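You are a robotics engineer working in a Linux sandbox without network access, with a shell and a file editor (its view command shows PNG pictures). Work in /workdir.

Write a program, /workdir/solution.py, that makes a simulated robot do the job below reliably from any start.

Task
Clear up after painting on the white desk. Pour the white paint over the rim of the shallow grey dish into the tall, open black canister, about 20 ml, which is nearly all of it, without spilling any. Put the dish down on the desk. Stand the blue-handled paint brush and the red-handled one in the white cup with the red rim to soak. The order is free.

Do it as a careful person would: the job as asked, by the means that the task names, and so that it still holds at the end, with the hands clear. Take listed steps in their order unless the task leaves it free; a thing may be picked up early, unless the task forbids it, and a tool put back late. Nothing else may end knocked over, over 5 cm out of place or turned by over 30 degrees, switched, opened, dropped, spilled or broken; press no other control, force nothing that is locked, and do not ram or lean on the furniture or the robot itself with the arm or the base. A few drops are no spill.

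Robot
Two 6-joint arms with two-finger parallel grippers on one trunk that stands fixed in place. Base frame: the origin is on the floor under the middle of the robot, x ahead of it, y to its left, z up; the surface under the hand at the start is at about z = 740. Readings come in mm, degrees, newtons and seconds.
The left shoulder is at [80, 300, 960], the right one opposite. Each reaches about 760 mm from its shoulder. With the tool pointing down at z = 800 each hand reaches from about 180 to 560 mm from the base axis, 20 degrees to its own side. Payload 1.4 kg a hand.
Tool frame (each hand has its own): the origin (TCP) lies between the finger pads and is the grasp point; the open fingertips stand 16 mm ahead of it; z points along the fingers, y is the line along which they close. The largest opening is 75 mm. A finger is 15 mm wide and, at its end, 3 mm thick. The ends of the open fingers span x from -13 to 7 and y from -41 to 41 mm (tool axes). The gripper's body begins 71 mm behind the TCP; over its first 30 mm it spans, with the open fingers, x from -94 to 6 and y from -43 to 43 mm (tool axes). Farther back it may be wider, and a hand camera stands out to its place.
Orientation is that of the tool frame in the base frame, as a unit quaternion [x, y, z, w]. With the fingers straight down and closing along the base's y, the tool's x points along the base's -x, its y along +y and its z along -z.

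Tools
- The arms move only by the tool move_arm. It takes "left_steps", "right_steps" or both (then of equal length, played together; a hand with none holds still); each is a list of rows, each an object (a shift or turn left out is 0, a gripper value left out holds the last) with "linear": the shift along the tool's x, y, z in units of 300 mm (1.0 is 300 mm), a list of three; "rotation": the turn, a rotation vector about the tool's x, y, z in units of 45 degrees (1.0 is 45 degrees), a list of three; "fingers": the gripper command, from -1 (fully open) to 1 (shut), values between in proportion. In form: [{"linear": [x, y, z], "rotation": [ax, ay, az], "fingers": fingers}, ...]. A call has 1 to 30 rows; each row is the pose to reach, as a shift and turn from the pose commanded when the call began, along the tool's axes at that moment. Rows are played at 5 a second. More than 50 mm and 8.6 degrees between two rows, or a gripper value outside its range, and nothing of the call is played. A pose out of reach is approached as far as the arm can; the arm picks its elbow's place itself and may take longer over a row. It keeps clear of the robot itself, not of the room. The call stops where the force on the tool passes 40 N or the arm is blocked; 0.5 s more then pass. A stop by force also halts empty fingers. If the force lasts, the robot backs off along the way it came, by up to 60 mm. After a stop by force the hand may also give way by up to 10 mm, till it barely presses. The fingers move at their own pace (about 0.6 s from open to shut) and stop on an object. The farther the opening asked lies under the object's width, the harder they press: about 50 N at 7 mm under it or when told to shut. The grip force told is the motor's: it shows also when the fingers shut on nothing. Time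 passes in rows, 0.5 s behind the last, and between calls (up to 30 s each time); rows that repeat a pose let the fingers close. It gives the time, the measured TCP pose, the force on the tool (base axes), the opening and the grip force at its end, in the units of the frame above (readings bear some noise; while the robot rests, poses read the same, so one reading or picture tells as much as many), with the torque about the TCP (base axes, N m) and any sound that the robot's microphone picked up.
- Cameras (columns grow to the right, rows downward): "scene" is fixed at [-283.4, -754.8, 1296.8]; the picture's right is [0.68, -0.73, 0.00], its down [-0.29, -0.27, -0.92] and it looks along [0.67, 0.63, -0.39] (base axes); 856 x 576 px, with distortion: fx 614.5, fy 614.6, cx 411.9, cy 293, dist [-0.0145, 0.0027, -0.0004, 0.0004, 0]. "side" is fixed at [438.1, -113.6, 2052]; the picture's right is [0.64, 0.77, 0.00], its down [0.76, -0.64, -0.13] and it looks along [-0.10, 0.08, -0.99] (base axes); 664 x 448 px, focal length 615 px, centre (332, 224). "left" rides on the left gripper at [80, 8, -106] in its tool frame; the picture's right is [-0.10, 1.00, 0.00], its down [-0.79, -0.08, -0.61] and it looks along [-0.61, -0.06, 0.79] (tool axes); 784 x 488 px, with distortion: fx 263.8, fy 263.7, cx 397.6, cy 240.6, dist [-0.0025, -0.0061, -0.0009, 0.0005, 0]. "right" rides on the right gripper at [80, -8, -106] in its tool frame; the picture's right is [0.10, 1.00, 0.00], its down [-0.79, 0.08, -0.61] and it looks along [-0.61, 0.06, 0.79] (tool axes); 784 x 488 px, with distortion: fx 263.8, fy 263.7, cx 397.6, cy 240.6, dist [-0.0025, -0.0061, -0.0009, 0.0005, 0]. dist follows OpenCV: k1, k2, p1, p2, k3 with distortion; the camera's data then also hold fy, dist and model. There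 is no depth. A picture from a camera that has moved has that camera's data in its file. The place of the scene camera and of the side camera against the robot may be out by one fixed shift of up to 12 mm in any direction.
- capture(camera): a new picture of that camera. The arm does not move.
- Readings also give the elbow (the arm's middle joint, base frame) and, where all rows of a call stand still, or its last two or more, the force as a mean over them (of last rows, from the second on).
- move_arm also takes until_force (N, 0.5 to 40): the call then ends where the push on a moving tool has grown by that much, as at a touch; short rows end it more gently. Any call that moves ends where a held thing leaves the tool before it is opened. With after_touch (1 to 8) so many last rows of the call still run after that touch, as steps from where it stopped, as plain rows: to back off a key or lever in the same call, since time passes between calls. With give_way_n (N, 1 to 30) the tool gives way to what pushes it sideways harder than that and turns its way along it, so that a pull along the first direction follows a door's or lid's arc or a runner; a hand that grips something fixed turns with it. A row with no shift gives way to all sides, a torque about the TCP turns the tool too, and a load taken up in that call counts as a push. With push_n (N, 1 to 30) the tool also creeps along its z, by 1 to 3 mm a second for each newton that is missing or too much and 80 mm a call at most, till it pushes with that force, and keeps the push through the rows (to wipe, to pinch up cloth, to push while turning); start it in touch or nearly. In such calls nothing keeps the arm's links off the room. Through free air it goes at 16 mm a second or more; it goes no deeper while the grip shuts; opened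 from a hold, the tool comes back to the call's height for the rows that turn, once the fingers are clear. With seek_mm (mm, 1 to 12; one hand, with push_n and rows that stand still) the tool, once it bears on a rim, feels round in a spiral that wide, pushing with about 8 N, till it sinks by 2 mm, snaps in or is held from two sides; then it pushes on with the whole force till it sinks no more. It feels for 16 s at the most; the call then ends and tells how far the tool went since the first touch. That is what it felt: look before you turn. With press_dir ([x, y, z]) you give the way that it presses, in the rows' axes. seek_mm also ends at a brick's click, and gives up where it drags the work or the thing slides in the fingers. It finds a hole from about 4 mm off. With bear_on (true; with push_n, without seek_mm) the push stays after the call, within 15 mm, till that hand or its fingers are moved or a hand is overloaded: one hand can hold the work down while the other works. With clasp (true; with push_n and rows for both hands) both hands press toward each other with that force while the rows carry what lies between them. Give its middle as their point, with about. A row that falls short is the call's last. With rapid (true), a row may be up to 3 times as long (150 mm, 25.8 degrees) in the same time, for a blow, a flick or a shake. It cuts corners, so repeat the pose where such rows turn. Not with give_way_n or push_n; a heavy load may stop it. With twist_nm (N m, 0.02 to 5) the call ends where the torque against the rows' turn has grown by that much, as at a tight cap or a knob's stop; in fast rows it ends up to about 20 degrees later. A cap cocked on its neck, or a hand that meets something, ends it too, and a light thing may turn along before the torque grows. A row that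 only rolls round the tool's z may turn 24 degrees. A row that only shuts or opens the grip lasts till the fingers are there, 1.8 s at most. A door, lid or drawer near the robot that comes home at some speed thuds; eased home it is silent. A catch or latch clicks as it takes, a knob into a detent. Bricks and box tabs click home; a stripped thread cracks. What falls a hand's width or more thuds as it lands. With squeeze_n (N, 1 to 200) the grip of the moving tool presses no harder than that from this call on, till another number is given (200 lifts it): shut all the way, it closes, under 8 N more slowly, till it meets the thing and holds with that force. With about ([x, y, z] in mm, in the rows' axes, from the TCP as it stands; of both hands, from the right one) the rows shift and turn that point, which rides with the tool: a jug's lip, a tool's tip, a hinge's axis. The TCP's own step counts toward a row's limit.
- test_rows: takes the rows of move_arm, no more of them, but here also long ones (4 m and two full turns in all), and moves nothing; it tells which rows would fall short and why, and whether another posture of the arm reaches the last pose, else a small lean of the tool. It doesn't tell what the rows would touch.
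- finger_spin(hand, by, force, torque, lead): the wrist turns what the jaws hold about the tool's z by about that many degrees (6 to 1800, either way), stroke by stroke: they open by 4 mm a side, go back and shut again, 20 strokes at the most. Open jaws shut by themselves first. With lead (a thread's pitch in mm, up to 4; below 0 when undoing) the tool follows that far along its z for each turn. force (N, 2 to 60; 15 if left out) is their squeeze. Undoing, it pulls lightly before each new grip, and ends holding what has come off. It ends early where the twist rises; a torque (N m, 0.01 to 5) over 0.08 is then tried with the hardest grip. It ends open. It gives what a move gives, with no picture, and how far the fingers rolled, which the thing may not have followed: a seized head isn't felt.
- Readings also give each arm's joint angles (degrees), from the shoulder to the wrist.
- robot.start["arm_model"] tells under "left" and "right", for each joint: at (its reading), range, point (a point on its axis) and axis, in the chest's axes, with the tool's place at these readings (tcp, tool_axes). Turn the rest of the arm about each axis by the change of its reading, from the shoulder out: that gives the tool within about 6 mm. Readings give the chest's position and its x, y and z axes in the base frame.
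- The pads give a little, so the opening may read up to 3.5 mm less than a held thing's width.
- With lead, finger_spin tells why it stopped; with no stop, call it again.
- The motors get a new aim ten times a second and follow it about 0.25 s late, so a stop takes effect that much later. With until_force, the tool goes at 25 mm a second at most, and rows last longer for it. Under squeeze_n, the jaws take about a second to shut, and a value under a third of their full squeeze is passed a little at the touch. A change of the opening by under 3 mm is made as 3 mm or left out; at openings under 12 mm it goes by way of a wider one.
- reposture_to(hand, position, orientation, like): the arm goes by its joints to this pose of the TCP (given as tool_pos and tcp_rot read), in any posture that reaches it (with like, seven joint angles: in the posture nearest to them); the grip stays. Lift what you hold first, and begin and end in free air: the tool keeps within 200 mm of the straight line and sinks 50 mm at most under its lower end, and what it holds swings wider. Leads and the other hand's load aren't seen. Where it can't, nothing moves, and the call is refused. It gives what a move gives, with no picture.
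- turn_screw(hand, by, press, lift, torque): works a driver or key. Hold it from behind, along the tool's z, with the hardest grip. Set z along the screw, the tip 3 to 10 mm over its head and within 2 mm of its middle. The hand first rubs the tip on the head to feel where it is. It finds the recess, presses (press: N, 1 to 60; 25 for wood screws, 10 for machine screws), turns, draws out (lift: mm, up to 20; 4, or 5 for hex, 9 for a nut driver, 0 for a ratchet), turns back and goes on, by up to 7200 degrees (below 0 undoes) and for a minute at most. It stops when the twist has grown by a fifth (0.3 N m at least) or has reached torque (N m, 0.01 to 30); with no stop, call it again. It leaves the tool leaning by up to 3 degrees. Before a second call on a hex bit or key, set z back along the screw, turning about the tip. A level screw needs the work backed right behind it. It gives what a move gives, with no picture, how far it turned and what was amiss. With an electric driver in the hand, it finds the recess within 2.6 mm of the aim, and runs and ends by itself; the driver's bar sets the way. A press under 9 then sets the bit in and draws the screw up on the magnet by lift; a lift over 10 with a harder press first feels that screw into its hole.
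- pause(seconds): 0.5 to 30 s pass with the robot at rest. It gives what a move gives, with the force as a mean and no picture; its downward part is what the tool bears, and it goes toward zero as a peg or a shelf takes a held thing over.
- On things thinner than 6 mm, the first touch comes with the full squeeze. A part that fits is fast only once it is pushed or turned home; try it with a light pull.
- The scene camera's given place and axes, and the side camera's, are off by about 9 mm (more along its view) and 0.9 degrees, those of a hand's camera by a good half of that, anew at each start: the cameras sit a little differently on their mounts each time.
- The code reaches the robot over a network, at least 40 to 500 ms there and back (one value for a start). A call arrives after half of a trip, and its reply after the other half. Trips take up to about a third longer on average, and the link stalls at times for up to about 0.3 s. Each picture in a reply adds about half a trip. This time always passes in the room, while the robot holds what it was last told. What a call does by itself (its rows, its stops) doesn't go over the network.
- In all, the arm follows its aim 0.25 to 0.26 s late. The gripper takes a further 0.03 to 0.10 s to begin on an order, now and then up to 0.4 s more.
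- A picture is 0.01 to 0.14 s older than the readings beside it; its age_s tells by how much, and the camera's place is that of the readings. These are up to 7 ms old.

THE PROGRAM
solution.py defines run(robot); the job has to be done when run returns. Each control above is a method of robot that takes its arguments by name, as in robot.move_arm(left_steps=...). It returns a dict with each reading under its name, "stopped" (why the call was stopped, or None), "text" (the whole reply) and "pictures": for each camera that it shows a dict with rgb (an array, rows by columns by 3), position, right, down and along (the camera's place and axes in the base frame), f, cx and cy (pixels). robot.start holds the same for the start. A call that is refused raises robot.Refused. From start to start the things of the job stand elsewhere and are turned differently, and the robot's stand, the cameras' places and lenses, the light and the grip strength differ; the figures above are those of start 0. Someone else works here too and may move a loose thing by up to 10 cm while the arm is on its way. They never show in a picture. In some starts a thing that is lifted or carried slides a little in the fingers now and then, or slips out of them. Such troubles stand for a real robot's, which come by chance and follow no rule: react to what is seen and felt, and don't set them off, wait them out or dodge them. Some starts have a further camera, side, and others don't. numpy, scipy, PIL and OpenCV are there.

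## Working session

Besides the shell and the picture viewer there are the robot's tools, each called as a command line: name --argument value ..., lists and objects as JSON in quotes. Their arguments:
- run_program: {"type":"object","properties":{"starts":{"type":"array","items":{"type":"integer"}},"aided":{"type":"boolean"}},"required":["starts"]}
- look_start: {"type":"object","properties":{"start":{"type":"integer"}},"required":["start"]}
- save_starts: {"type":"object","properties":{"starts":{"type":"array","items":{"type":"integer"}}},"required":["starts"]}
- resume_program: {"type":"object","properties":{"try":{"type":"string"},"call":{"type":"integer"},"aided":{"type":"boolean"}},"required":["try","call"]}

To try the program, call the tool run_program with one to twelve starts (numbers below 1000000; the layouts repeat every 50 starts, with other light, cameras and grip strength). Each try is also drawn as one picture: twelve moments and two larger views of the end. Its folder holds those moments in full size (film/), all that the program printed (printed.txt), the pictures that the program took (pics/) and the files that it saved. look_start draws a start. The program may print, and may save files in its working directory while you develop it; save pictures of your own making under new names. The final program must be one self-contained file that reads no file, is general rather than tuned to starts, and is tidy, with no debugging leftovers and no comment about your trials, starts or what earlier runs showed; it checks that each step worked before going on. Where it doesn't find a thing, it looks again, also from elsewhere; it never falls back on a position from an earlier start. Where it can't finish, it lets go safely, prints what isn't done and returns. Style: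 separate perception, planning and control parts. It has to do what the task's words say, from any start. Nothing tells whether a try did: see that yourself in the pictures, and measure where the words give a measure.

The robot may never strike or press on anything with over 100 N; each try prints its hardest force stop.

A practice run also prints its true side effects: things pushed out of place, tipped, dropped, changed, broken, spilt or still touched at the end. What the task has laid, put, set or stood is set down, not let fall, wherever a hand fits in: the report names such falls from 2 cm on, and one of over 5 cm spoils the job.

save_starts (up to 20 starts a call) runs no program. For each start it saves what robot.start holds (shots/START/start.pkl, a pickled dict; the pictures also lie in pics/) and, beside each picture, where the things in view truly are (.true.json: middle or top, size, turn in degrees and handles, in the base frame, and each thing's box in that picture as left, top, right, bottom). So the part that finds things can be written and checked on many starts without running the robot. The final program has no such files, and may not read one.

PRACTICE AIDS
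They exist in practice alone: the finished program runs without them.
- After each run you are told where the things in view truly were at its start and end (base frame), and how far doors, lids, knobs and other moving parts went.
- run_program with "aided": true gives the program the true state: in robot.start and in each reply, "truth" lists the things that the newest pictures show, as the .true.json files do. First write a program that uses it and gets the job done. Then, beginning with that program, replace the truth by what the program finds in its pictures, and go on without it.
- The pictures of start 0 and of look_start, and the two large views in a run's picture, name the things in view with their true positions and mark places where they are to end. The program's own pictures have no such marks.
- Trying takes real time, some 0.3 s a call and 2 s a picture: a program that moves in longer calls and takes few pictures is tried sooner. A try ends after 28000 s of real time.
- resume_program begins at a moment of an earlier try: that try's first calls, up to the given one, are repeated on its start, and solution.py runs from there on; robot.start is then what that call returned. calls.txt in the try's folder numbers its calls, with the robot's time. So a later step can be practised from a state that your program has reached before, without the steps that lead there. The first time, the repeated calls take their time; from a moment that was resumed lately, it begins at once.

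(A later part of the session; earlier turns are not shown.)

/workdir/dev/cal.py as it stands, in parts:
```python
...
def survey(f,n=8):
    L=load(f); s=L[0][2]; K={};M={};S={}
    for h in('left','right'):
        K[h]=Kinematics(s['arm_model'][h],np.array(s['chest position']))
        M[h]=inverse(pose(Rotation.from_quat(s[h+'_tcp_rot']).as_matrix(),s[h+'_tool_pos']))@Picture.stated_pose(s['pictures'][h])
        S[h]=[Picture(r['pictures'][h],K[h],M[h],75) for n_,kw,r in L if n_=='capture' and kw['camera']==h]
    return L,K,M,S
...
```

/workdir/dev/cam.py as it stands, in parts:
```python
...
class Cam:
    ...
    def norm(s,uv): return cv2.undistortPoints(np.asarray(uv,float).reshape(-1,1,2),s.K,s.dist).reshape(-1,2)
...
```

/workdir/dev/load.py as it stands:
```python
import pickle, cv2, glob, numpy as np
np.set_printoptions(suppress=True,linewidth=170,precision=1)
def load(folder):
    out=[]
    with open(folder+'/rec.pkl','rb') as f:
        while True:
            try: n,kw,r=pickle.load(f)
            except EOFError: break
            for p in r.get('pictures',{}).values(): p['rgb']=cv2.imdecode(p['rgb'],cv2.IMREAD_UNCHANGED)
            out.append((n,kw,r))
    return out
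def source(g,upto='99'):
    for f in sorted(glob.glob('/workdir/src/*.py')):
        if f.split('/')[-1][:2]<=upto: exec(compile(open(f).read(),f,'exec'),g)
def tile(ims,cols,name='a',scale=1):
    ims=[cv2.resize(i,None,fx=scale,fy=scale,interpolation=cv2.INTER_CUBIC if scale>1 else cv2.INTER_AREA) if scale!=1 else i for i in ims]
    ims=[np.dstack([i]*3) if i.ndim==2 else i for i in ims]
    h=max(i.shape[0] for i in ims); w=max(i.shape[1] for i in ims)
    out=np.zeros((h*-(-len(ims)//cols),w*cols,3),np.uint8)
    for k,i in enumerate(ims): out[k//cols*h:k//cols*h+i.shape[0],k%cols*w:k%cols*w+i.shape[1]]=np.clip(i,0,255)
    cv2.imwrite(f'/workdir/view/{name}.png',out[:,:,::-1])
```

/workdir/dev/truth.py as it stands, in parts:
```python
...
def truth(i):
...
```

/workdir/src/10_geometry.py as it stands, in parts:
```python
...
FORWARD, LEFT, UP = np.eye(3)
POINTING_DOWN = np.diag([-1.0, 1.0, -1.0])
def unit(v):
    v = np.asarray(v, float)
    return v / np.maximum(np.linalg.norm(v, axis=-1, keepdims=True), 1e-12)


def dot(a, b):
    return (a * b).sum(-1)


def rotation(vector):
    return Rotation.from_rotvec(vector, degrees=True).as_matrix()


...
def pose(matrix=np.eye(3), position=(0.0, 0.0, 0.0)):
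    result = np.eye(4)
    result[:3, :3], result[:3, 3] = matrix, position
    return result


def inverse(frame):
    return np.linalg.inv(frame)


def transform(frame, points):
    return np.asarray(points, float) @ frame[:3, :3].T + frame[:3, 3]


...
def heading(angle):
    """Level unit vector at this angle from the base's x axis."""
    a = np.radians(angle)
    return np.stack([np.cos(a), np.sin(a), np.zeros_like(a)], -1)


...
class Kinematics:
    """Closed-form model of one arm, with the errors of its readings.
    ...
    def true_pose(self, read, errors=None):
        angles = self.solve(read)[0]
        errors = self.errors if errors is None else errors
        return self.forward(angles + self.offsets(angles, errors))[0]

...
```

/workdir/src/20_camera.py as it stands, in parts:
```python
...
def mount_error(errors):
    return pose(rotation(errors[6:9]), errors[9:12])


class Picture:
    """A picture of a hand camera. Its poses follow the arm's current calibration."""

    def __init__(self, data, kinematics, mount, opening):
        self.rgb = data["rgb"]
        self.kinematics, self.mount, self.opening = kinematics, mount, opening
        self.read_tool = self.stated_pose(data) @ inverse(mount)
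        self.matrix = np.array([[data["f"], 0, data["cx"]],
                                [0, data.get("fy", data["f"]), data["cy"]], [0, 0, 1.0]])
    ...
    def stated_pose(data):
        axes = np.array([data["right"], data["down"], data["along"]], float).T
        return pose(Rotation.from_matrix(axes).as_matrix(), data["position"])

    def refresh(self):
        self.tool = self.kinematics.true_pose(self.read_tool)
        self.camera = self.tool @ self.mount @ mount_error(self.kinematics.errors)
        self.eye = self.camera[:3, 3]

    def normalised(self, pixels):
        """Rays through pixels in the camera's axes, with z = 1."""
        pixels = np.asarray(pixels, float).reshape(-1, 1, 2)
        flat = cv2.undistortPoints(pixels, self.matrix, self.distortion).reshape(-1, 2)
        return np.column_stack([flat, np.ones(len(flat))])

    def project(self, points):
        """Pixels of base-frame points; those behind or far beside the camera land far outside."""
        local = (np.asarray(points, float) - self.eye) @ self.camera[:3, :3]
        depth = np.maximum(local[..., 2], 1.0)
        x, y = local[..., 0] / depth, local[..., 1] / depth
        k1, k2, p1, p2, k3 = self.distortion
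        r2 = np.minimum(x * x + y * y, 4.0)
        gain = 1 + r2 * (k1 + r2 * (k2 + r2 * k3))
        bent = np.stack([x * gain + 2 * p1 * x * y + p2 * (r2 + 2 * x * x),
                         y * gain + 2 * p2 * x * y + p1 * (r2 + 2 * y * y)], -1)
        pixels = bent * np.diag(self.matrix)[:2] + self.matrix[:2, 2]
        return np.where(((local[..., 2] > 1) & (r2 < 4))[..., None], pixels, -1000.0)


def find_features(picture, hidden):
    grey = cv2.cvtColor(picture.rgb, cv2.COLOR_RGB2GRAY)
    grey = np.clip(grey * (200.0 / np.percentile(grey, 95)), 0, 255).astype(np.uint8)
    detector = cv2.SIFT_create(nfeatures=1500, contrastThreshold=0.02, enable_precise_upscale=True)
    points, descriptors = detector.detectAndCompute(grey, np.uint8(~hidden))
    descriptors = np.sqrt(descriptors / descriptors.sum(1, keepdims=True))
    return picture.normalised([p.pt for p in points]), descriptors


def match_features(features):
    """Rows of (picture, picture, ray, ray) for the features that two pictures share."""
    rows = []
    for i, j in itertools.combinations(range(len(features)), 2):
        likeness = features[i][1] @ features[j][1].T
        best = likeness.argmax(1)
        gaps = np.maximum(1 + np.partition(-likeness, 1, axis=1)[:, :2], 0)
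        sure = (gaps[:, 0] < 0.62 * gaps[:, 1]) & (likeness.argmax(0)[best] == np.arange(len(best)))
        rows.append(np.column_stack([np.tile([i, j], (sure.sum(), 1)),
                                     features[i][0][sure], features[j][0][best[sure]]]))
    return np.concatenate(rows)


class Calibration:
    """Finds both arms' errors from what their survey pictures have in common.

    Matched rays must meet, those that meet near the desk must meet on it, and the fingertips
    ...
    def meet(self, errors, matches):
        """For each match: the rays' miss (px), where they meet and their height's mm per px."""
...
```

View /workdir/view/a.png

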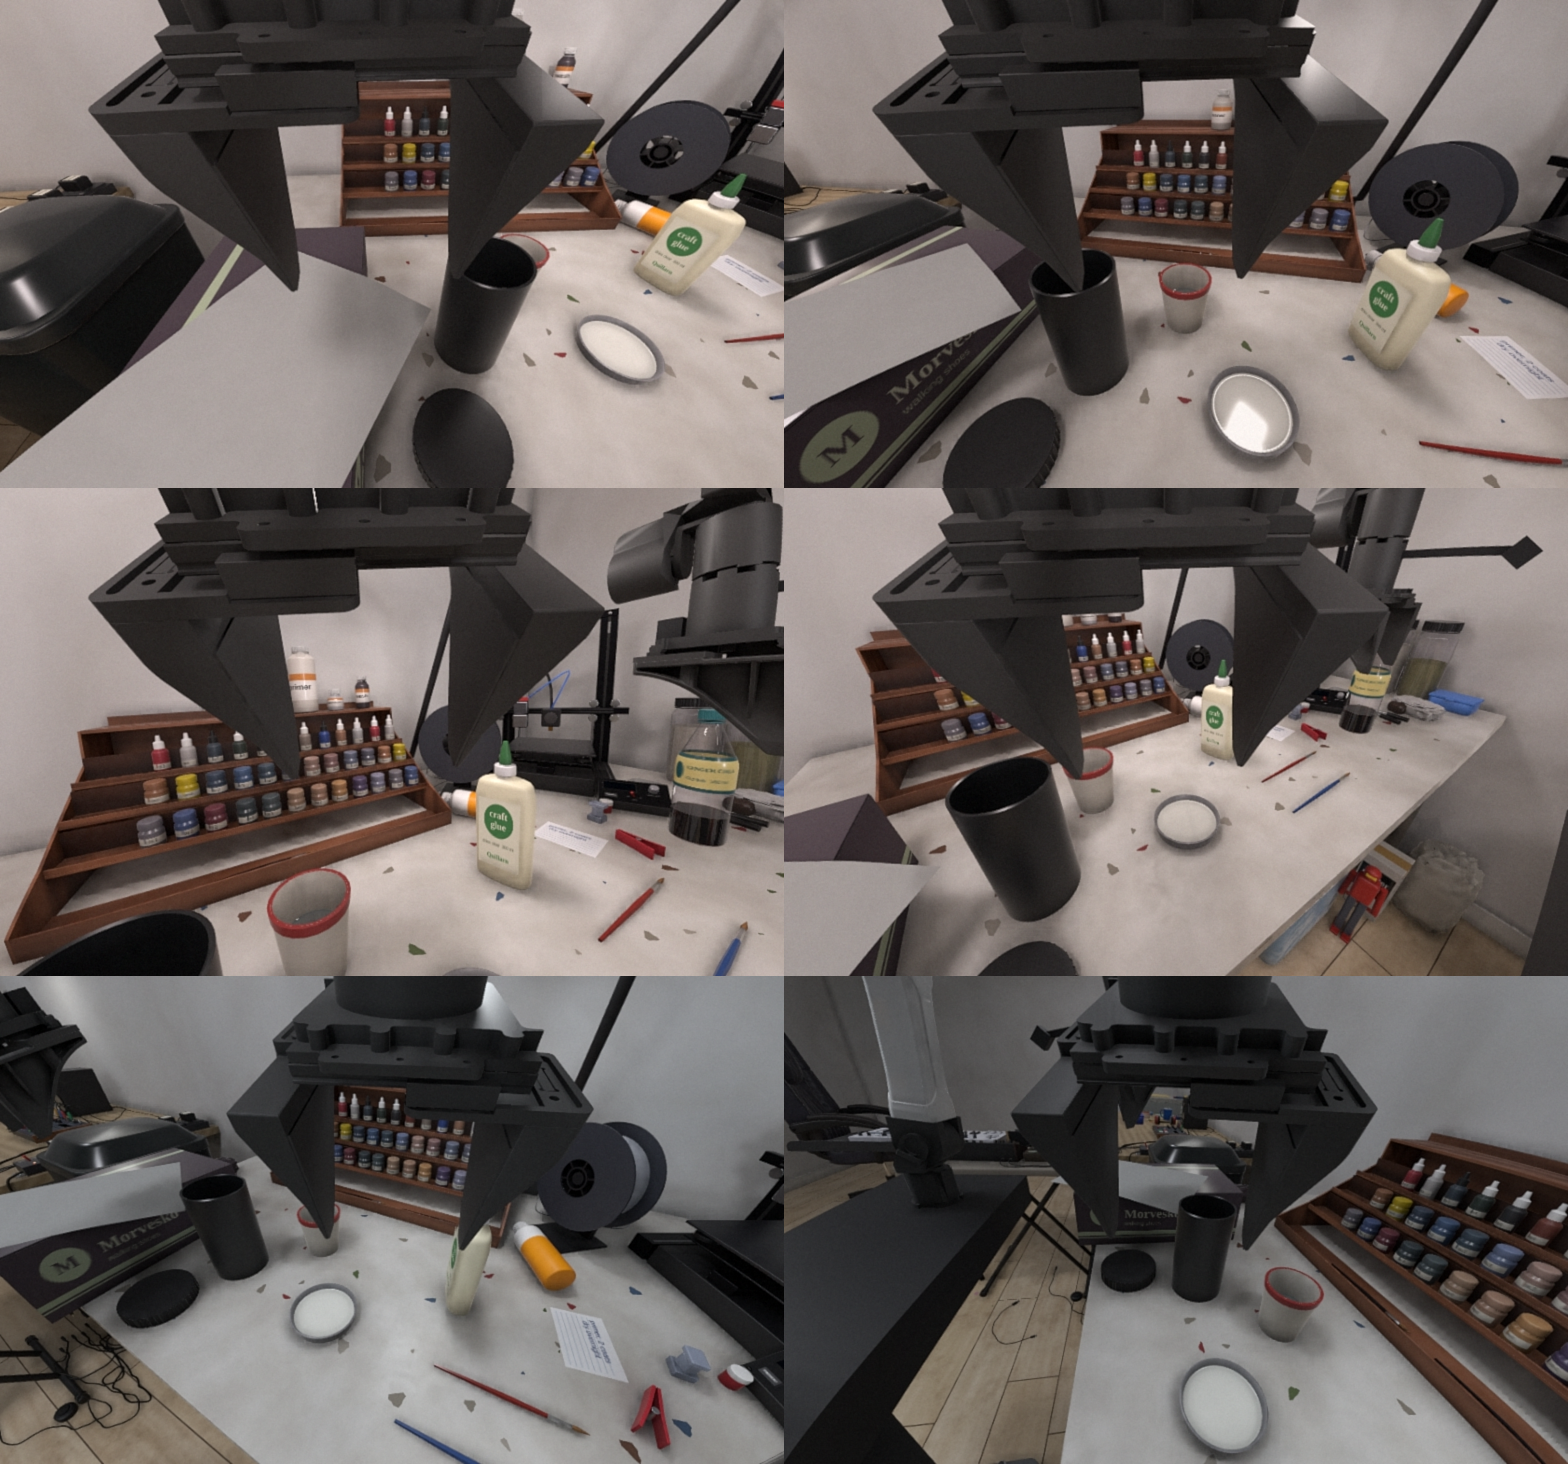

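```bash
cd /workdir && cat > src/00_head.py <<'E'
import itertools
from dataclasses import dataclass
from functools import cached_property

import cv2
import numpy as np
from scipy import ndimage
from scipy.optimize import least_squares
from scipy.spatial.transform import Rotation

E
cat > src/15_things.py <<'E'
# ======================================================================================
# What is known beforehand: the sizes of the gripper and of the things of the job
# ======================================================================================

DESK = 740.0
WORK_AREA = np.array([[260.0, -560.0], [860.0, 460.0]])
FULL_OPENING = 75.0
OPEN_FINGERTIPS = np.array([[7.0, -39.0, 9.5], [7.0, 39.0, 9.5]])


def corners(xs, ys, zs):
    return np.array(list(itertools.product(xs, ys, zs)), float)


def gripper_parts(opening):
    """Convex parts that enclose what a hand's camera sees of its own gripper (tool frame)."""
    parts = [np.vstack([corners((-94, 10), (-47, 47), (-57, -100)), corners((-10,), (-40, 40), (-112,))])]
    for side in (-1, 1):
        pad = side * opening / 2
        parts.append(np.vstack([corners((-9, 8), (pad, pad + 4 * side), (13,)),
                                corners((-88, 10), (pad, pad + 31 * side), (-57, -72))]))
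    return parts


def darkness(colour):
    return 1 - np.minimum(colour.mean(-1), 1.05)


def blackness(colour):
    return np.clip(1.25 - 2.2 * colour.max(-1), 0, 1)


def redness(colour):
    red, green, blue = np.moveaxis(colour, -1, 0)
    return np.maximum(red - np.maximum(green, blue) - 1.5 * np.maximum(green - blue, 0), 0) / (red + 0.15)


def blueness(colour):
    red, green, blue = np.moveaxis(colour, -1, 0)
    return np.maximum(blue - red - 0.5 * np.maximum(green - 0.8 * blue, 0), 0) / (blue + 0.15)


@dataclass(frozen=True)
class Vessel:
    """A round vessel. It is known by the `tint` of its wall from the height `band` up."""

    name: str
    foot_radius: float
    radius: float
    height: float
    band: float
    tint: object
    contrast: float

    def ring(self, height, count=48):
        radius = np.interp(height, (0, self.height), (self.foot_radius, self.radius))
        return radius * heading(np.arange(count) * 360 / count) + height * UP


DISH = Vessel("dish", 46.0, 50.0, 17.0, 0.0, darkness, 0.10)
CANISTER = Vessel("canister", 45.0, 45.0, 160.0, 0.0, blackness, 0.25)
CUP = Vessel("cup", 28.0, 38.0, 85.0, 77.0, redness, 0.12)

BRUSH_LENGTH = 178.0
HANDLE_LENGTH = 136.0
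BRUSH_RADIUS = 3.7
BRUSH_TINTS = {"blue brush": blueness, "red brush": redness}


E
python3 - <<'E'
s=open('/workdir/src/20_camera.py').read()
s=s.replace('''        return np.where(((local[..., 2] > 1) & (r2 < 4))[..., None], pixels, -1000.0)

''','''        return np.where(((local[..., 2] > 1) & (r2 < 4))[..., None], pixels, -1000.0)

    @cached_property
    def hidden(self):
        """Mask of the pixels that the camera's own gripper covers."""
        mask = np.zeros(self.rgb.shape[:2], np.uint8)
        for part in gripper_parts(self.opening):
            pixels = self.project(transform(self.tool, part))
            cv2.fillConvexPoly(mask, cv2.convexHull(np.int32(pixels[pixels[:, 0] > -999])), 1)
        return cv2.dilate(mask, np.ones((5, 5), np.uint8)) > 0

    @cached_property
    def tone(self):
        """Colours as shares of the desk's white; NaN where the gripper is in the way."""
        colours = cv2.GaussianBlur(self.rgb.astype(np.float32), (0, 0), 0.6)
        colours[self.hidden] = np.nan
        desk = read_pixels(colours, self.project(level_grid(WORK_AREA, 10.0, DESK))).reshape(-1, 3)
        if np.isfinite(desk[:, 0]).sum() < 50:
            desk = colours[::4, ::4].reshape(-1, 3)
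        desk = desk[np.isfinite(desk[:, 0])]
        low, high = np.percentile(desk.sum(1), (65, 92))
        return colours / np.median(desk[(desk.sum(1) >= low) & (desk.sum(1) <= high)], axis=0)

    def sample(self, points):
        """Tones seen at base-frame points; NaN where they are out of view."""
        return read_pixels(self.tone, self.project(points))

''')
s=s.replace('''class Picture:''','''def level_grid(area, step, height):
    """Points of a level grid over an area ([[x, y], [x, y]]), indexed by x, then y."""
    xs, ys = (np.arange(low, high + step / 2, step) for low, high in np.transpose(area))
    return np.stack(np.broadcast_arrays(xs[:, None], ys[None, :], height), -1)


def read_pixels(image, pixels):
    rows = np.float32(pixels).reshape(-1, pixels.shape[-2], 2)
    values = cv2.remap(image, rows, None, cv2.INTER_LINEAR, borderValue=(np.nan,) * 3)
    return values.reshape(pixels.shape[:-1] + image.shape[2:])


class Picture:''')
s=s.replace('def find_features(picture, hidden):','def find_features(picture):').replace('np.uint8(~hidden))','cv2.erode(np.uint8(~picture.hidden), np.ones((21, 21), np.uint8)))')
open('/workdir/src/20_camera.py','w').write(s)
E
cd dev; cat > t1.py <<'E'
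from cal import *
L,K,M,S=survey('/workdir/runs/006_start83');e=pickle.load(open('/workdir/runs/006_start83/err.pkl','rb'))
for h,x in zip(K,e):
    K[h].errors=x
    for p in S[h]: p.refresh()
ims=[]
for p in (S['left'][2],S['right'][1]):
    t=p.tone; a=np.nan_to_num(t*200); a[p.hidden]=p.rgb[p.hidden]*[1,1.5,1]+[0,20,0]
    ims+=[a,np.nan_to_num(np.dstack([redness(t)*400,blackness(t)*120,blueness(t)*400]))]
tile([i[::-1,::-1] for i in ims],2)
E
python3 t1.py
```

```text
(no output)
```

View /workdir/view/a.png

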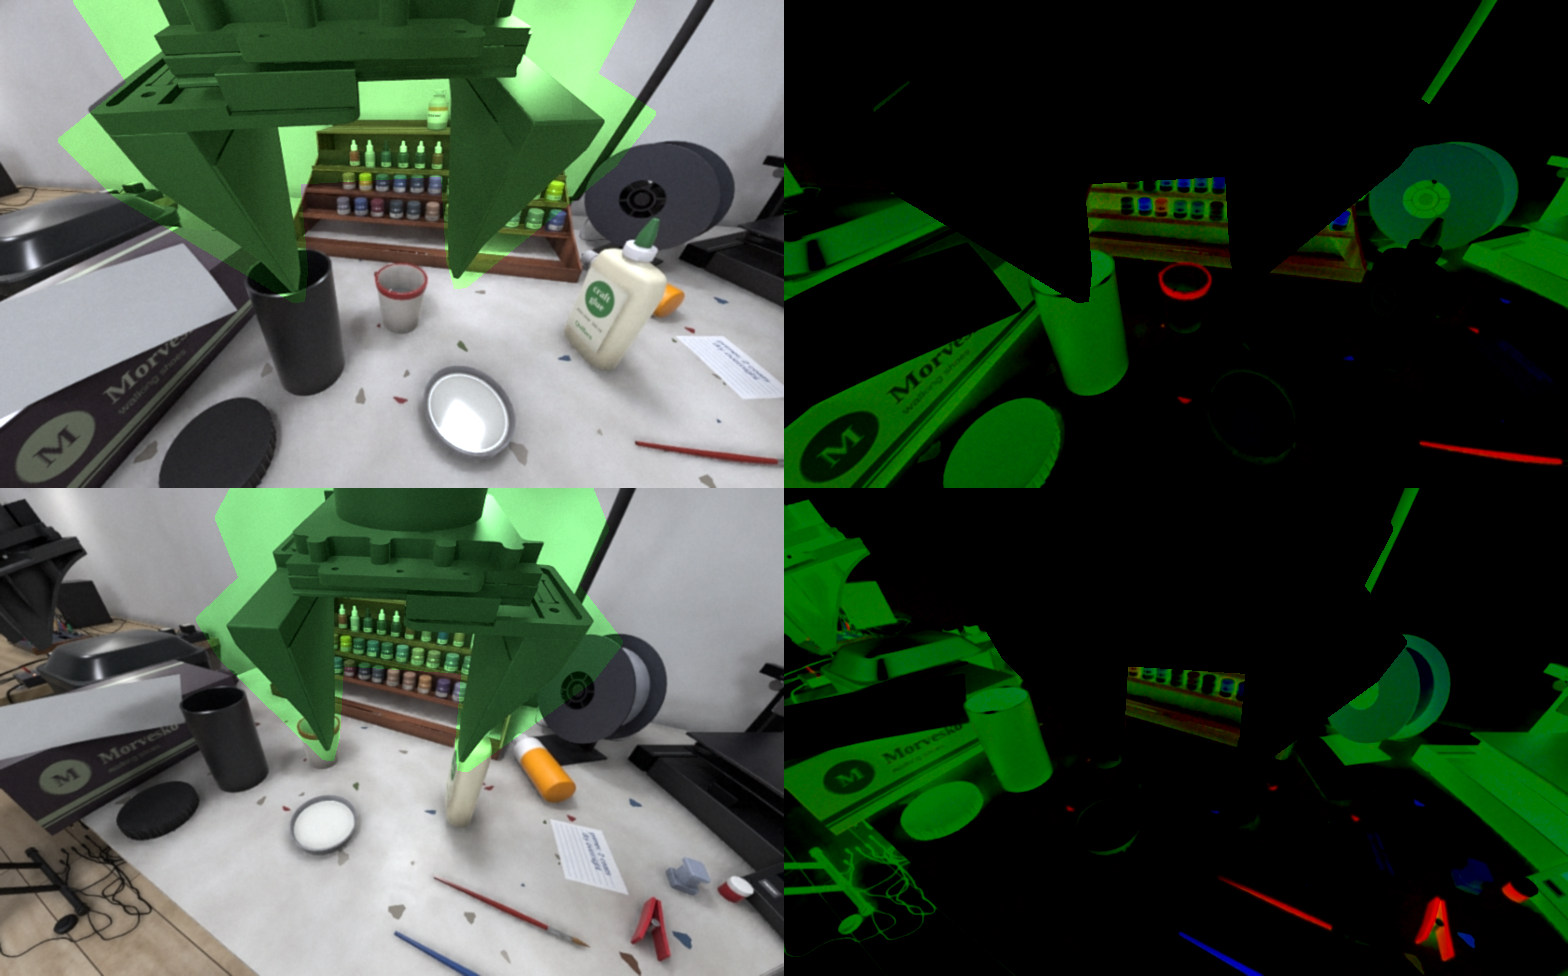

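```bash
cd /workdir && python3 - <<'E'
s=open('/workdir/src/15_things.py').read()
s=s.replace("(pad, pad + 31 * side), (-57, -72)","(pad, pad + 28 * side), (-60, -72)").replace("(-47, 47), (-57, -100)","(-47, 47), (-60, -100)")
a=s.index('@dataclass(frozen=True)'); b=s.index('BRUSH_LENGTH')
s=s[:a]+'''@dataclass(frozen=True)
class Vessel:
    """A round vessel whose wall, from the height `band` up, stands out by its `tint`.

    `tinted` and `plain` are level rings (height, inner radius, outer radius) in which any
    picture of the standing vessel shows that tint, or doesn't.
    """

    name: str
    foot_radius: float
    radius: float
    height: float
    band: float
    tint: object
    contrast: float
    tinted: tuple
    plain: tuple

    def ring(self, height, count=48):
        radius = np.interp(height, (0, self.height), (self.foot_radius, self.radius))
        return radius * heading(np.arange(count) * 360 / count) + height * UP


DISH = Vessel("dish", 46.0, 50.0, 17.0, 0.0, darkness, 0.08,
              tinted=((13, 43, 51),), plain=((13, 0, 34), (13, 56, 64)))
CANISTER = Vessel("canister", 45.0, 45.0, 160.0, 0.0, blackness, 0.2,
                  tinted=((5, 0, 40), (80, 0, 40), (155, 0, 40)), plain=((0, 50, 62),))
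CUP = Vessel("cup", 28.0, 38.0, 85.0, 77.0, redness, 0.1,
             tinted=((82, 33, 41),), plain=((82, 0, 25), (82, 47, 55)))

'''+s[b:]
open('/workdir/src/15_things.py','w').write(s)
E
cat > src/30_finders.py <<'E'
# ======================================================================================
# Perception: finding the things in calibrated pictures
# ======================================================================================

def area_around(point, reach):
    return np.array([point[:2] - reach, point[:2] + reach])


def mean_of_seen(layers, least=1):
    """Mean over the first axis that skips NaN; NaN where fewer than `least` layers have a value."""
    count = np.isfinite(layers).sum(0)
    return np.where(count >= least, np.nansum(layers, 0) / np.maximum(count, 1), np.nan)


def mean_under(values, kernel):
    """Mean under a sliding kernel; NaN where most of it lies on what isn't seen."""
    seen, total = (cv2.filter2D(np.float32(layer), -1, np.float32(kernel), borderType=cv2.BORDER_CONSTANT)
                   for layer in (np.isfinite(values), np.nan_to_num(values)))
    return np.where(seen > 0.45 * kernel.sum(), total / np.maximum(seen, 1e-3), np.nan)


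def peaks(score, count, spacing):
    """Indices of the highest local maxima that lie above zero."""
    score = np.nan_to_num(score)
    found = np.argwhere((score == ndimage.maximum_filter(score, spacing)) & (score > 0))
    return [tuple(index) for index in found[np.argsort(-score[tuple(found.T)])[:count]]]


def vessel_likeness(vessel, picture, area, step):
    radii = step * np.hypot(*np.ogrid[-24:25, -24:25])
    levels = {height: vessel.tint(picture.sample(level_grid(area, step, DESK + height)))
              for height, _, _ in vessel.tinted + vessel.plain}
    tinted, plain = ([mean_under(levels[height], (radii >= inner) & (radii < outer))
                      for height, inner, outer in zones] for zones in (vessel.tinted, vessel.plain))
    return np.min(tinted, 0) - np.max(plain, 0)


def silhouette(vessel, frame, eye, count=64):
    """Evenly spread points (vessel frame) on the outline of its tinted wall, seen from `eye`."""
    points = np.vstack([vessel.ring(vessel.band), vessel.ring(vessel.height)])
    rays = points - transform(inverse(frame), eye)
    axes = Rotation.align_vectors([rays.mean(0)], [UP])[0].as_matrix()
    flat = (rays @ axes)[:, :2] / np.maximum(rays @ axes[:, 2:], 1.0)
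    hull = cv2.convexHull(np.float32(1000 * flat), returnPoints=False).ravel()
    loop = points[np.r_[hull, hull[0]]]
    run = np.r_[0, np.cumsum(np.linalg.norm(np.diff(loop, axis=0), axis=1))]
    stations = np.linspace(0, run[-1], count, endpoint=False)
    return np.column_stack([np.interp(stations, run, loop[:, k]) for k in range(3)])


def outline_edges(vessel, frame, picture, reach):
    """Looks across the expected outline for the step in tint.

    Gives the outline points that show one, their edge pixels and normals, and the number of
    outline points in view.
    """
    points = silhouette(vessel, frame, picture.eye)
    pixels = picture.project(transform(frame, points))
    tangents = np.roll(pixels, -1, 0) - np.roll(pixels, 1, 0)
    normals = unit(tangents[:, ::-1] * (1, -1))
    offsets = np.arange(-reach - 1.0, reach + 1.1, 0.5)
    across = vessel.tint(read_pixels(picture.tone, pixels[:, None] + offsets[:, None] * normals[:, None]))
    steps, offsets = across[:, :-4] - across[:, 4:], offsets[2:-2]
    seen = np.isfinite(steps[:, len(offsets) // 2]) & (np.abs(tangents).max(1) < 300)
    steps = np.nan_to_num(steps)
    best = (steps * np.exp(-0.5 * (offsets / reach) ** 2)).argmax(1)
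    weights = np.maximum(steps, 1e-6) ** 2 * (np.abs(offsets - offsets[best, None]) < 1.1)
    edges = pixels + normals * (weights @ offsets / weights.sum(1))[:, None]
    sharp = seen & (steps[np.arange(len(best)), best] > vessel.contrast)
    return points[sharp], edges[sharp], normals[sharp], seen.sum()


def fit_outline(vessel, pictures, place, spread, reaches=(8, 5, 3)):
    """Moves a vessel till its outline lies on the pictures' edges.

    `place(change, picture)` is its pose after a change that is expected within `spread`. Gives
    the change and, for each picture, how many outline points agree and how many are in view.
    """
    def misses(change):
        return [dot(picture.project(transform(place(change, picture), points)) - edges, normals)
                for picture, (points, edges, normals, _) in zip(pictures, found)]

    change = np.zeros(len(spread))
    for reach in reaches:
        found = [outline_edges(vessel, place(change, picture), picture, reach) for picture in pictures]
        change = least_squares(lambda trial: np.concatenate(misses(trial) + [trial / spread]), change,
                               loss="cauchy", f_scale=reach / 4, max_nfev=8).x
    return (change, np.array([(np.abs(miss) < 1.6).sum() for miss in misses(change)]),
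            np.array([entry[3] for entry in found]))


def find_vessel(vessel, pictures, area):
    """The middle of the standing vessel's foot, or None."""
    step, margin = 3.0, np.array([[-66.0], [66.0]])
    score = mean_of_seen([vessel_likeness(vessel, picture, area + margin, step) for picture in pictures],
                         least=len(pictures) / 5)
    grid = level_grid(area + margin, step, DESK)
    best, best_support = None, 0.45
    for index in peaks(score, 4, 13):
        change, agreeing, in_view = fit_outline(
            vessel, pictures, lambda shift, _: pose(position=grid[index] + np.r_[shift, 0]), np.array([20.0, 20.0]))
        support = agreeing.sum() / max(in_view.sum(), 40, 16 * len(pictures))
        if support > best_support:
            best, best_support = grid[index] + np.r_[change, 0], support
    return best


E
cd dev; cat > cal.py <<'E'
import sys,time; sys.path.insert(0,'/workdir/dev')
from load import *; source(globals(),'39'); from truth import *
STARTS=(4,6,14,40,61,72,83,99)
def survey(f,n=8,err=True):
    L=load(f); s=L[0][2]; K={};M={};S={}
    e=pickle.load(open(f+'/err.pkl','rb')) if err else None
    for i,h in enumerate(('left','right')):
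        K[h]=Kinematics(s['arm_model'][h],np.array(s['chest position']))
        if err: K[h].errors=e[i]
        M[h]=inverse(pose(Rotation.from_quat(s[h+'_tcp_rot']).as_matrix(),s[h+'_tool_pos']))@Picture.stated_pose(s['pictures'][h])
        S[h]=[Picture(r['pictures'][h],K[h],M[h],75) for n_,kw,r in L if n_=='capture' and kw['camera']==h][:n]
    return L,K,M,S
E
cat > t1.py <<'E'
from cal import *
for st in STARTS:
    L,K,M,S=survey(f'/workdir/runs/006_start{st}'); T=truth(st%50); P=S['left']+S['right']
    for v,n in((DISH,'mixing dish'),(CUP,'rinsing cup'),(CANISTER,'canister')):
        t=time.time(); c=find_vessel(v,P,WORK_AREA); t=time.time()-t
        if c is None: print(st,n,None); continue
        ch,a,n_=fit_outline(v,P,lambda s,_:pose(position=c+s),np.array([20.,20,20]))
        print(st,v.name,(c-T[n][0]['centre'])[:2],'free',ch,round(a.sum()/n_.sum(),2),n_.sum(),round(t,1))
E
python3 t1.py
```

```text
4 dish [-22.1   7.2] free [ 0.2 -0.  -0.5] 0.53 782 1.4
4 cup [-19.9   8.1] free [ 0.   0.  -0.1] 0.69 947 1.0
4 canister [-22.   9.] free [ 0.7  0.3 -2.3] 0.6 770 1.7
6 dish [-7.9 -1.1] free [ 2.2 -0.5 -3.3] 0.63 990 1.1
6 cup [-7.6 -0.2] free [ 1.5 -0.1 -1.5] 0.66 802 1.0
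6 canister [-5.9  0.1] free [ 3.   0.7 -4.2] 0.67 685 1.7
14 dish [-6.6 -4.3] free [ 3.4 -1.6 -4.5] 0.58 964 1.2
14 cup [-5.2 -5.6] free [ 2.2 -0.4 -2.8] 0.72 830 1.0
14 canister [-1.1 -4.8] free [ 2.7  1.  -5.9] 0.72 749 1.7
40 dish [ -4.  -12.6] free [-0.1 -0.   0.2] 0.71 972 1.2
40 cup [ -4.4 -17.1] free [-1.   0.1  0.8] 0.61 738 1.0
40 canister [  1.7 -10.7] free [-0.8 -0.   1.3] 0.56 816 1.7
61 dish [-11.6  -6. ] free [ 0.9  1.1 -1.8] 0.67 843 1.1
61 cup [-9.9 -7. ] free [-0.4  0.   0.5] 0.7 895 1.0
61 canister [-8.4 -3.9] free [ 1.9  1.2 -2.4] 0.69 643 1.6
72 dish [-3.6  2.9] free [-0.1 -0.1  0.2] 0.51 816 1.1
72 cup [0.3 5.2] free [-0.6  0.1  0.8] 0.69 776 0.9
72 canister [-1.9  6.2] free [ 1.5 -0.2 -2.1] 0.67 886 1.6
83 dish [-1.   5.6] free [ 1.1 -0.1 -1.7] 0.67 906 1.1
83 cup [-1.3  7.8] free [ 0.7  0.5 -1. ] 0.67 845 1.0
83 canister [-2.5  7.5] free [ 0.7  0.9 -1.5] 0.69 815 1.6
99 dish [-2.2 15.6] free [ 1.8  0.1 -2.6] 0.74 952 1.1
99 cup [ 1.5 20.6] free [ 1.9 -0.7 -1.5] 0.58 756 0.9
99 canister [-2.3 21.8] free [ 2.2  0.7 -2.8] 0.76 716 1.6
```

```bash
cd /workdir/dev; cat > prep.py <<'E'
from cal import *
def tipfind(S):
    g=np.max([cv2.GaussianBlur(p.rgb.astype(np.float32).mean(2),(0,0),.6) for p in S],0)
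    out=[]
    for s in(-1,1):
        u,v=S[0].project(transform(S[0].tool,[7,s*38.5,16])).round().astype(int)
        w=cv2.resize(g[v-35:v+35,u-35:u+35],None,fx=4,fy=4,interpolation=cv2.INTER_LINEAR)
        lo,hi=np.percentile(w,[3,60]); lab,n=ndimage.label(w<(lo+hi)/2); k=np.bincount(lab[-1][lab[-1]>0]).argmax()
        ys,xs=np.nonzero(lab==k); top=ys<ys.min()+8
        out.append([(xs[top].mean()+.5)/4-.5+u-35,(ys.min())/4-.5+v-35])
    return np.array(out)
for st in STARTS:
    f=f'/workdir/runs/006_start{st}'
    L,K,M,S=survey(f); T=truth(st%50); P=S['left']+S['right']
    m=match_features([find_features(p) for p in P]); C=Calibration([S['left'],S['right']],[None,None])
    e=np.array([K[h].errors for h in K]); miss,pts,sl=C.meet(e,m); ok=abs(miss)<1.5
    od=((abs(pts[:,2]-740)<4)&(sl<5))[ok]; ctl=[]
    for v,n in((DISH,'mixing dish'),(CUP,'rinsing cup'),(CANISTER,'canister')):
        if st==72 and v is CANISTER: continue
        c=find_vessel(v,P,WORK_AREA)
        for i,p in enumerate(P):
            a,b,nn,_=outline_edges(v,pose(position=c),p,3)
            if len(a): ctl.append(np.column_stack([np.full(len(a),i),a+np.r_[T[n][0]['centre'][:2],740],p.normalised(b)[:,:2],nn,np.full(len(a),v.radius)]))
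    tips=[S[h][0].normalised(tipfind(S[h])) for h in S]
    pickle.dump(dict(m=m[ok],od=od,ctl=np.concatenate(ctl),tips=tips,e=e,read=[np.array([p.read_tool for p in S[h]]) for h in S],M=[M[h] for h in S],start={k:L[0][2][k] for k in('arm_model','chest position')},f=P[0].matrix[0,0]),open(f+'/prep.pkl','wb'))
    print(st,ok.sum(),od.sum(),[(round(S[h][0].matrix[0,0],1),round(S[h][0].matrix[1,1],1)) for h in S])
E
python3 prep.py
cat > rich.py <<'E'
from cal import *
np.set_printoptions(precision=2)
class Rich(Calibration):
    def __init__(s,d):
        s.d=d; s.focal=d['f']; s.K=[Kinematics(d['start']['arm_model'][h],np.array(d['start']['chest position'])) for h in('left','right')]
    def cameras(s,E):
        return np.concatenate([pose(rotation(np.r_[e[16:18],0]),e[13:16]+k.base-rotation(np.r_[e[16:18],0])@k.base)@k.true_pose(r,e)@M@mount_error(e) for k,r,M,e in zip(s.K,s.d['read'],s.d['M'],E)])
    def res(s,E,sp,ctl=1):
        so=lambda v,c: np.sign(v)*c*np.sqrt(np.log1p((v/c)**2))
        d=s.d; miss,pts,sl=s.meet(E,d['m']); od=d['od']
        C=s.cameras(E)[d['ctl'][:,0].astype(int)]; q=np.einsum('nji,nj->ni',C[:,:3,:3],d['ctl'][:,1:4]-C[:,:3,3])
        c=s.focal*dot(q[:,:2]/q[:,2:]-d['ctl'][:,4:6],d['ctl'][:,6:8])
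        pr=E.copy(); pr[:,12]-=1
        return [so(miss,.5),so((pts[od,2]-740)/sl[od],.5),ctl*.5*so(c,3),(pr/sp).ravel()]
if __name__=='__main__':
  for st in STARTS:
    d=pickle.load(open(f'/workdir/runs/006_start{st}/prep.pkl','rb')); R=Rich(d)
    for name,ex in(('plain',[1e-3]*5),('shift',[10]*3+[1e-3]*2)):
        sp=np.r_[Calibration.SPREAD,ex]; E=np.c_[d['e'],np.zeros((2,5))]
        r=least_squares(lambda x:np.concatenate(R.res(x.reshape(2,-1),sp)),E.ravel(),x_scale=np.tile(sp,2),max_nfev=20); E=r.x.reshape(2,-1)
        print(st,name,[round((p**2).sum()) for p in R.res(E,sp)],'before',round((R.res(np.c_[d['e'],np.zeros((2,5))],sp)[0]**2).sum())); print(E[:,:16 if name=='shift' else 13])
E
python3 rich.py
```

```text
4 2395 137 [(np.float64(263.8), np.float64(263.7)), (np.float64(263.8), np.float64(263.7))]
6 4164 131 [(np.float64(263.8), np.float64(263.7)), (np.float64(263.8), np.float64(263.7))]
14 4206 137 [(np.float64(263.8), np.float64(263.7)), (np.float64(263.8), np.float64(263.7))]
40 5035 172 [(np.float64(263.8), np.float64(263.7)), (np.float64(263.8), np.float64(263.7))]
61 4200 290 [(np.float64(263.8), np.float64(263.7)), (np.float64(263.8), np.float64(263.7))]
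72 3585 163 [(np.float64(263.8), np.float64(263.7)), (np.float64(263.8), np.float64(263.7))]
83 3770 212 [(np.float64(263.8), np.float64(263.7)), (np.float64(263.8), np.float64(263.7))]
99 3898 129 [(np.float64(263.8), np.float64(263.7)), (np.float64(263.8), np.float64(263.7))]
4 plain [969, 76, 2225, 62] before 437
[[ 1.38  0.88 -2.31  4.48 -0.64  5.52  0.71 -0.3  -0.25  5.61  5.93  8.43  1.84]
 [-1.72  1.24 -1.79  3.43  1.89 -1.22  1.29  0.72  0.59 -2.78  5.86  5.35  1.13]]
4 shift [461, 23, 606, 51] before 437
[[  0.3    0.33  -2.42   7.68  -0.81   4.37   0.16   0.62   0.57   0.37   3.69  -3.94   1.13  28.45  -3.99 -10.81]
 [ -0.26   0.6   -2.57   5.89   2.09  -0.53   0.57   0.27   0.2   -0.47   2.4    1.14   0.91  20.62  -3.48 -11.64]]
6 plain [745, 44, 710, 33] before 638
[[ 0.11  1.28 -2.94  1.83 -0.39 -3.51  0.5   0.04 -0.01 -1.19  3.05  9.32  0.87]
 [ 0.03  1.06 -2.33  1.49 -0.53  2.06  0.28  0.03  0.07 -0.08  9.17 -5.95  0.87]]
6 shift [638, 43, 517, 25] before 638
[[-0.17  1.12 -2.05  1.37 -0.62 -3.76  0.44  0.19  0.13 -2.5   2.01  9.09  0.77  5.45  2.97  2.79]
 [ 0.4   0.95 -1.84  1.43 -0.33  2.34  0.19 -0.11 -0.09  1.84  5.84 -6.59  0.73  8.53 -2.45  1.61]]
14 plain [764, 51, 828, 17] before 682
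[[-0.4   0.52 -1.55 -0.16  0.71 -1.62  0.23  0.28  0.21 -0.96 -0.56 -0.34  0.69]
 [-0.47  1.12 -2.17  2.05  0.31  1.31  0.3   0.15  0.31 -6.18  3.06  0.39  0.97]]
14 shift [696, 55, 639, 21] before 682
[[ -0.24   0.58  -1.23  -0.45   0.64  -1.7    0.19   0.32   0.25  -1.49  -1.23   0.01   0.65   0.29  -1.01   1.77]
 [  0.29   0.47  -2.84   3.75   0.52   1.66   0.08  -0.02   0.16  -5.18   1.44  -1.9    0.78  12.78  -3.24 -10.08]]
40 plain [971, 45, 807, 21] before 771
[[ 0.54  0.75 -2.12  0.04 -1.88 -2.25  0.32  0.08 -0.    0.48 -2.52 -4.6   0.47]
 [-0.06  0.77 -2.06  2.14 -1.04  4.23 -0.05  0.22  0.26  0.01  4.86  0.38  1.2 ]]
40 shift [769, 33, 516, 25] before 771
[[ 1.18  0.69 -2.35 -0.18 -1.96 -2.28  0.53  0.09  0.02 -0.1  -0.3  -2.16  0.74 -5.64 -2.92 -0.53]
 [ 1.16  0.57 -1.49  2.52 -0.86  4.73 -0.19 -0.05 -0.03  3.72  1.18 -4.18  0.73 16.8  -9.27 -0.67]]
61 plain [1062, 117, 1128, 25] before 691
[[ 0.05  0.34 -1.72  1.74  0.26 -1.58  0.16 -0.23 -0.36  5.3   2.01 -2.57  1.14]
 [-0.73  0.65 -1.58  2.93  0.33 -3.99  0.21  0.23  0.32 -8.83  6.71  7.81  0.88]]
61 shift [722, 69, 510, 28] before 691
[[-0.46 -0.06 -2.11  3.24  0.05 -2.18 -0.01  0.06 -0.05  1.69 -0.25 -6.62  0.71 13.34  3.16 -8.26]
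 [-0.39 -0.12 -1.77  4.52  0.42 -3.63 -0.18  0.03  0.15 -7.82  2.61  4.24  0.76 14.89  6.13 -8.11]]
72 plain [622, 44, 318, 13] before 563
[[ 0.45  0.67 -1.78  1.51 -0.21 -0.49  0.34 -0.    0.08 -3.28  3.59 -1.41  0.97]
 [ 0.69  0.57 -1.22 -0.49 -0.68 -2.02 -0.09 -0.05 -0.08 -0.34  5.13  2.18  0.57]]
72 shift [585, 39, 249, 17] before 563
[[-0.24  0.3  -1.67  2.06 -0.35 -0.78  0.28  0.15  0.24 -5.03  2.94 -3.66  0.73  8.91  4.38 -4.14]
 [ 0.34  0.42 -1.62  0.05 -0.71 -2.   -0.07 -0.06 -0.08 -0.36  5.48  2.19  0.58 -0.67  3.49 -3.11]]
83 plain [684, 60, 645, 33] before 593
[[  0.44   0.78  -1.68   1.14   0.04  -3.18   0.08  -0.19  -0.1   -4.05   6.34  12.77   0.75]
 [  0.05   0.56  -1.75  -0.21   0.43  -1.05  -0.27   0.12  -0.07   5.21  -0.83 -15.68   0.71]]
83 shift [611, 50, 561, 36] before 593
[[  0.16   0.44  -1.93   2.14   0.    -3.32  -0.13  -0.1   -0.03  -4.1    5.68  10.67   0.61   6.5   -0.78  -5.31]
 [  0.12   0.19  -2.83   0.83   0.49  -1.06  -0.09   0.16  -0.02   4.72   1.3  -14.97   0.84   0.25  -1.32  -8.17]]
99 plain [823, 62, 731, 24] before 595
[[ 0.1   1.05 -1.97  2.28  0.47  2.03  0.03 -0.31 -0.09 -3.78  6.6   4.53  0.73]
 [ 0.37  0.32 -1.54 -0.96  0.39 -1.07  0.04 -0.58 -0.46 -0.36  6.13 -6.02  0.55]]
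99 shift [610, 42, 501, 33] before 595
[[ -0.3    0.21  -2.73   4.36   0.42   1.79  -0.24  -0.14   0.05  -3.92   5.56   1.67   0.67  12.45  -2.87 -11.44]
 [  0.11   0.24  -2.    -0.87   0.42  -1.21   0.25  -0.44  -0.33  -1.43   9.08  -5.02   0.63  -5.    -0.6   -3.65]]
```

```bash
cd /workdir/dev; cat > t2.py <<'E'
from rich import *
out=[]
for st in STARTS:
    d=pickle.load(open(f'/workdir/runs/006_start{st}/prep.pkl','rb')); R=Rich(d)
    sp=np.r_[2,3,3,5,5,5,.5,.5,.5,5,5,7,.5,[30]*3+[1e-3]*2]; E=np.c_[d['e'],np.zeros((2,5))]
    r=least_squares(lambda x:np.concatenate(R.res(x.reshape(2,-1),sp)),E.ravel(),x_scale=np.tile(sp,2),max_nfev=30); E=r.x.reshape(2,-1)
    sd=np.sqrt(np.diag(np.linalg.inv(r.jac.T@r.jac)))
    for i,(k,e) in enumerate(zip(R.K,E)):
        home=pose(POINTING_DOWN,[397,300*(1-2*i),888]); t=k.true_pose(home,e)
        tips=d['tips'][i]; C=d['M'][i]@mount_error(e); rr=tips@C[:3,:3].T; P=C[:3,3]+rr*((9.5-C[2,3])/rr[:,2])[:,None]
        print(st,e[:6],round(e[12],2),'home err',t[:3,3]+e[13:16]-home[:3,3],'tips',P[:,:2].ravel())
        out.append(np.r_[e[:13],t[:3,3]+e[13:16]-home[:3,3],P[:,:2].ravel()])
out=np.array(out); print(out.mean(0)); print(out.std(0)); print(sd[:16])
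E
python3 t2.py
```

```text
4 [ 0.28  0.13 -3.11  8.39 -0.81  4.38] 1.28 home err [ 7.08 -1.82 -1.51] tips [  8.62 -39.51   8.33  37.36]
4 [-0.22  0.41 -3.12  6.47  2.09 -0.52] 1.02 home err [ 7.5   1.21 -4.56] tips [  5.22 -38.99   5.54  38.5 ]
6 [-0.17  1.08 -2.32  1.64 -0.62 -3.8 ] 0.8 home err [ 7.5  -2.92  1.74] tips [  6.32 -37.47   5.74  40.39]
6 [ 0.43  0.9  -2.11  1.75 -0.33  2.37] 0.73 home err [9.69 0.96 0.72] tips [  5.78 -38.5    5.2   39.99]
14 [-0.23  0.57 -1.31 -0.35  0.64 -1.72] 0.65 home err [ 6.22 -1.98 -0.12] tips [  6.99 -37.99   6.73  39.96]
14 [ 0.34  0.33 -3.48  4.45  0.52  1.7 ] 0.84 home err [10.65  1.78 -3.3 ] tips [  3.95 -39.51   4.57  39.61]
40 [ 1.19  0.64 -2.64  0.12 -1.96 -2.3 ] 0.76 home err [ 5.23 -3.47  0.83] tips [  6.   -39.08   5.9   38.88]
40 [ 1.2   0.53 -1.73  2.8  -0.85  4.78] 0.74 home err [12.12 -1.19  0.4 ] tips [  7.21 -40.09   7.56  37.73]
61 [-0.48 -0.16 -2.49  3.67  0.05 -2.23] 0.76 home err [ 9.77 -1.39 -1.1 ] tips [  5.46 -38.99   5.04  39.9 ]
61 [-0.34 -0.29 -2.32  5.14  0.42 -3.63] 0.84 home err [ 4.72  2.91 -0.83] tips [  6.31 -39.58   6.56  37.73]
72 [-0.28  0.2  -2.05  2.49 -0.35 -0.81] 0.76 home err [ 7.59  1.06 -1.55] tips [  5.59 -40.09   5.19  38.56]
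72 [ 0.35  0.38 -1.84  0.31 -0.71 -2.01] 0.58 home err [ 6.02  2.15 -2.23] tips [  6.2  -39.51   6.3   38.75]
83 [ 0.15  0.4  -2.19  2.42  0.   -3.35] 0.63 home err [ 6.08 -2.59 -1.94] tips [  4.9  -38.35   4.55  40.22]
83 [ 0.15  0.06 -3.36  1.4   0.49 -1.04] 0.9 home err [10.25  0.46 -2.25] tips [  3.97 -38.16   3.75  40.56]
99 [-0.33  0.05 -3.3   4.98  0.41  1.79] 0.74 home err [ 7.64 -2.46 -2.66] tips [  3.6  -37.65   3.64  41.91]
99 [ 0.13  0.17 -2.3  -0.53  0.41 -1.21] 0.64 home err [ 7.9   0.65 -1.34] tips [  6.57 -38.76   6.56  39.67]
[  0.14   0.34  -2.48   2.82  -0.04  -0.47   0.12   0.06   0.08  -1.27   3.34  -1.38   0.79   7.87  -0.42  -1.23   5.79 -38.89   5.7   39.36]
[0.49 0.35 0.62 2.47 0.87 2.62 0.25 0.23 0.19 3.3  2.73 6.09 0.16 2.03 1.96 1.6  1.27 0.79 1.25 1.18]
[0.07 0.14 0.34 0.37 0.03 0.49 0.05 0.3  0.39 1.08 0.63 0.37 0.09 0.75 0.84 2.29]
```

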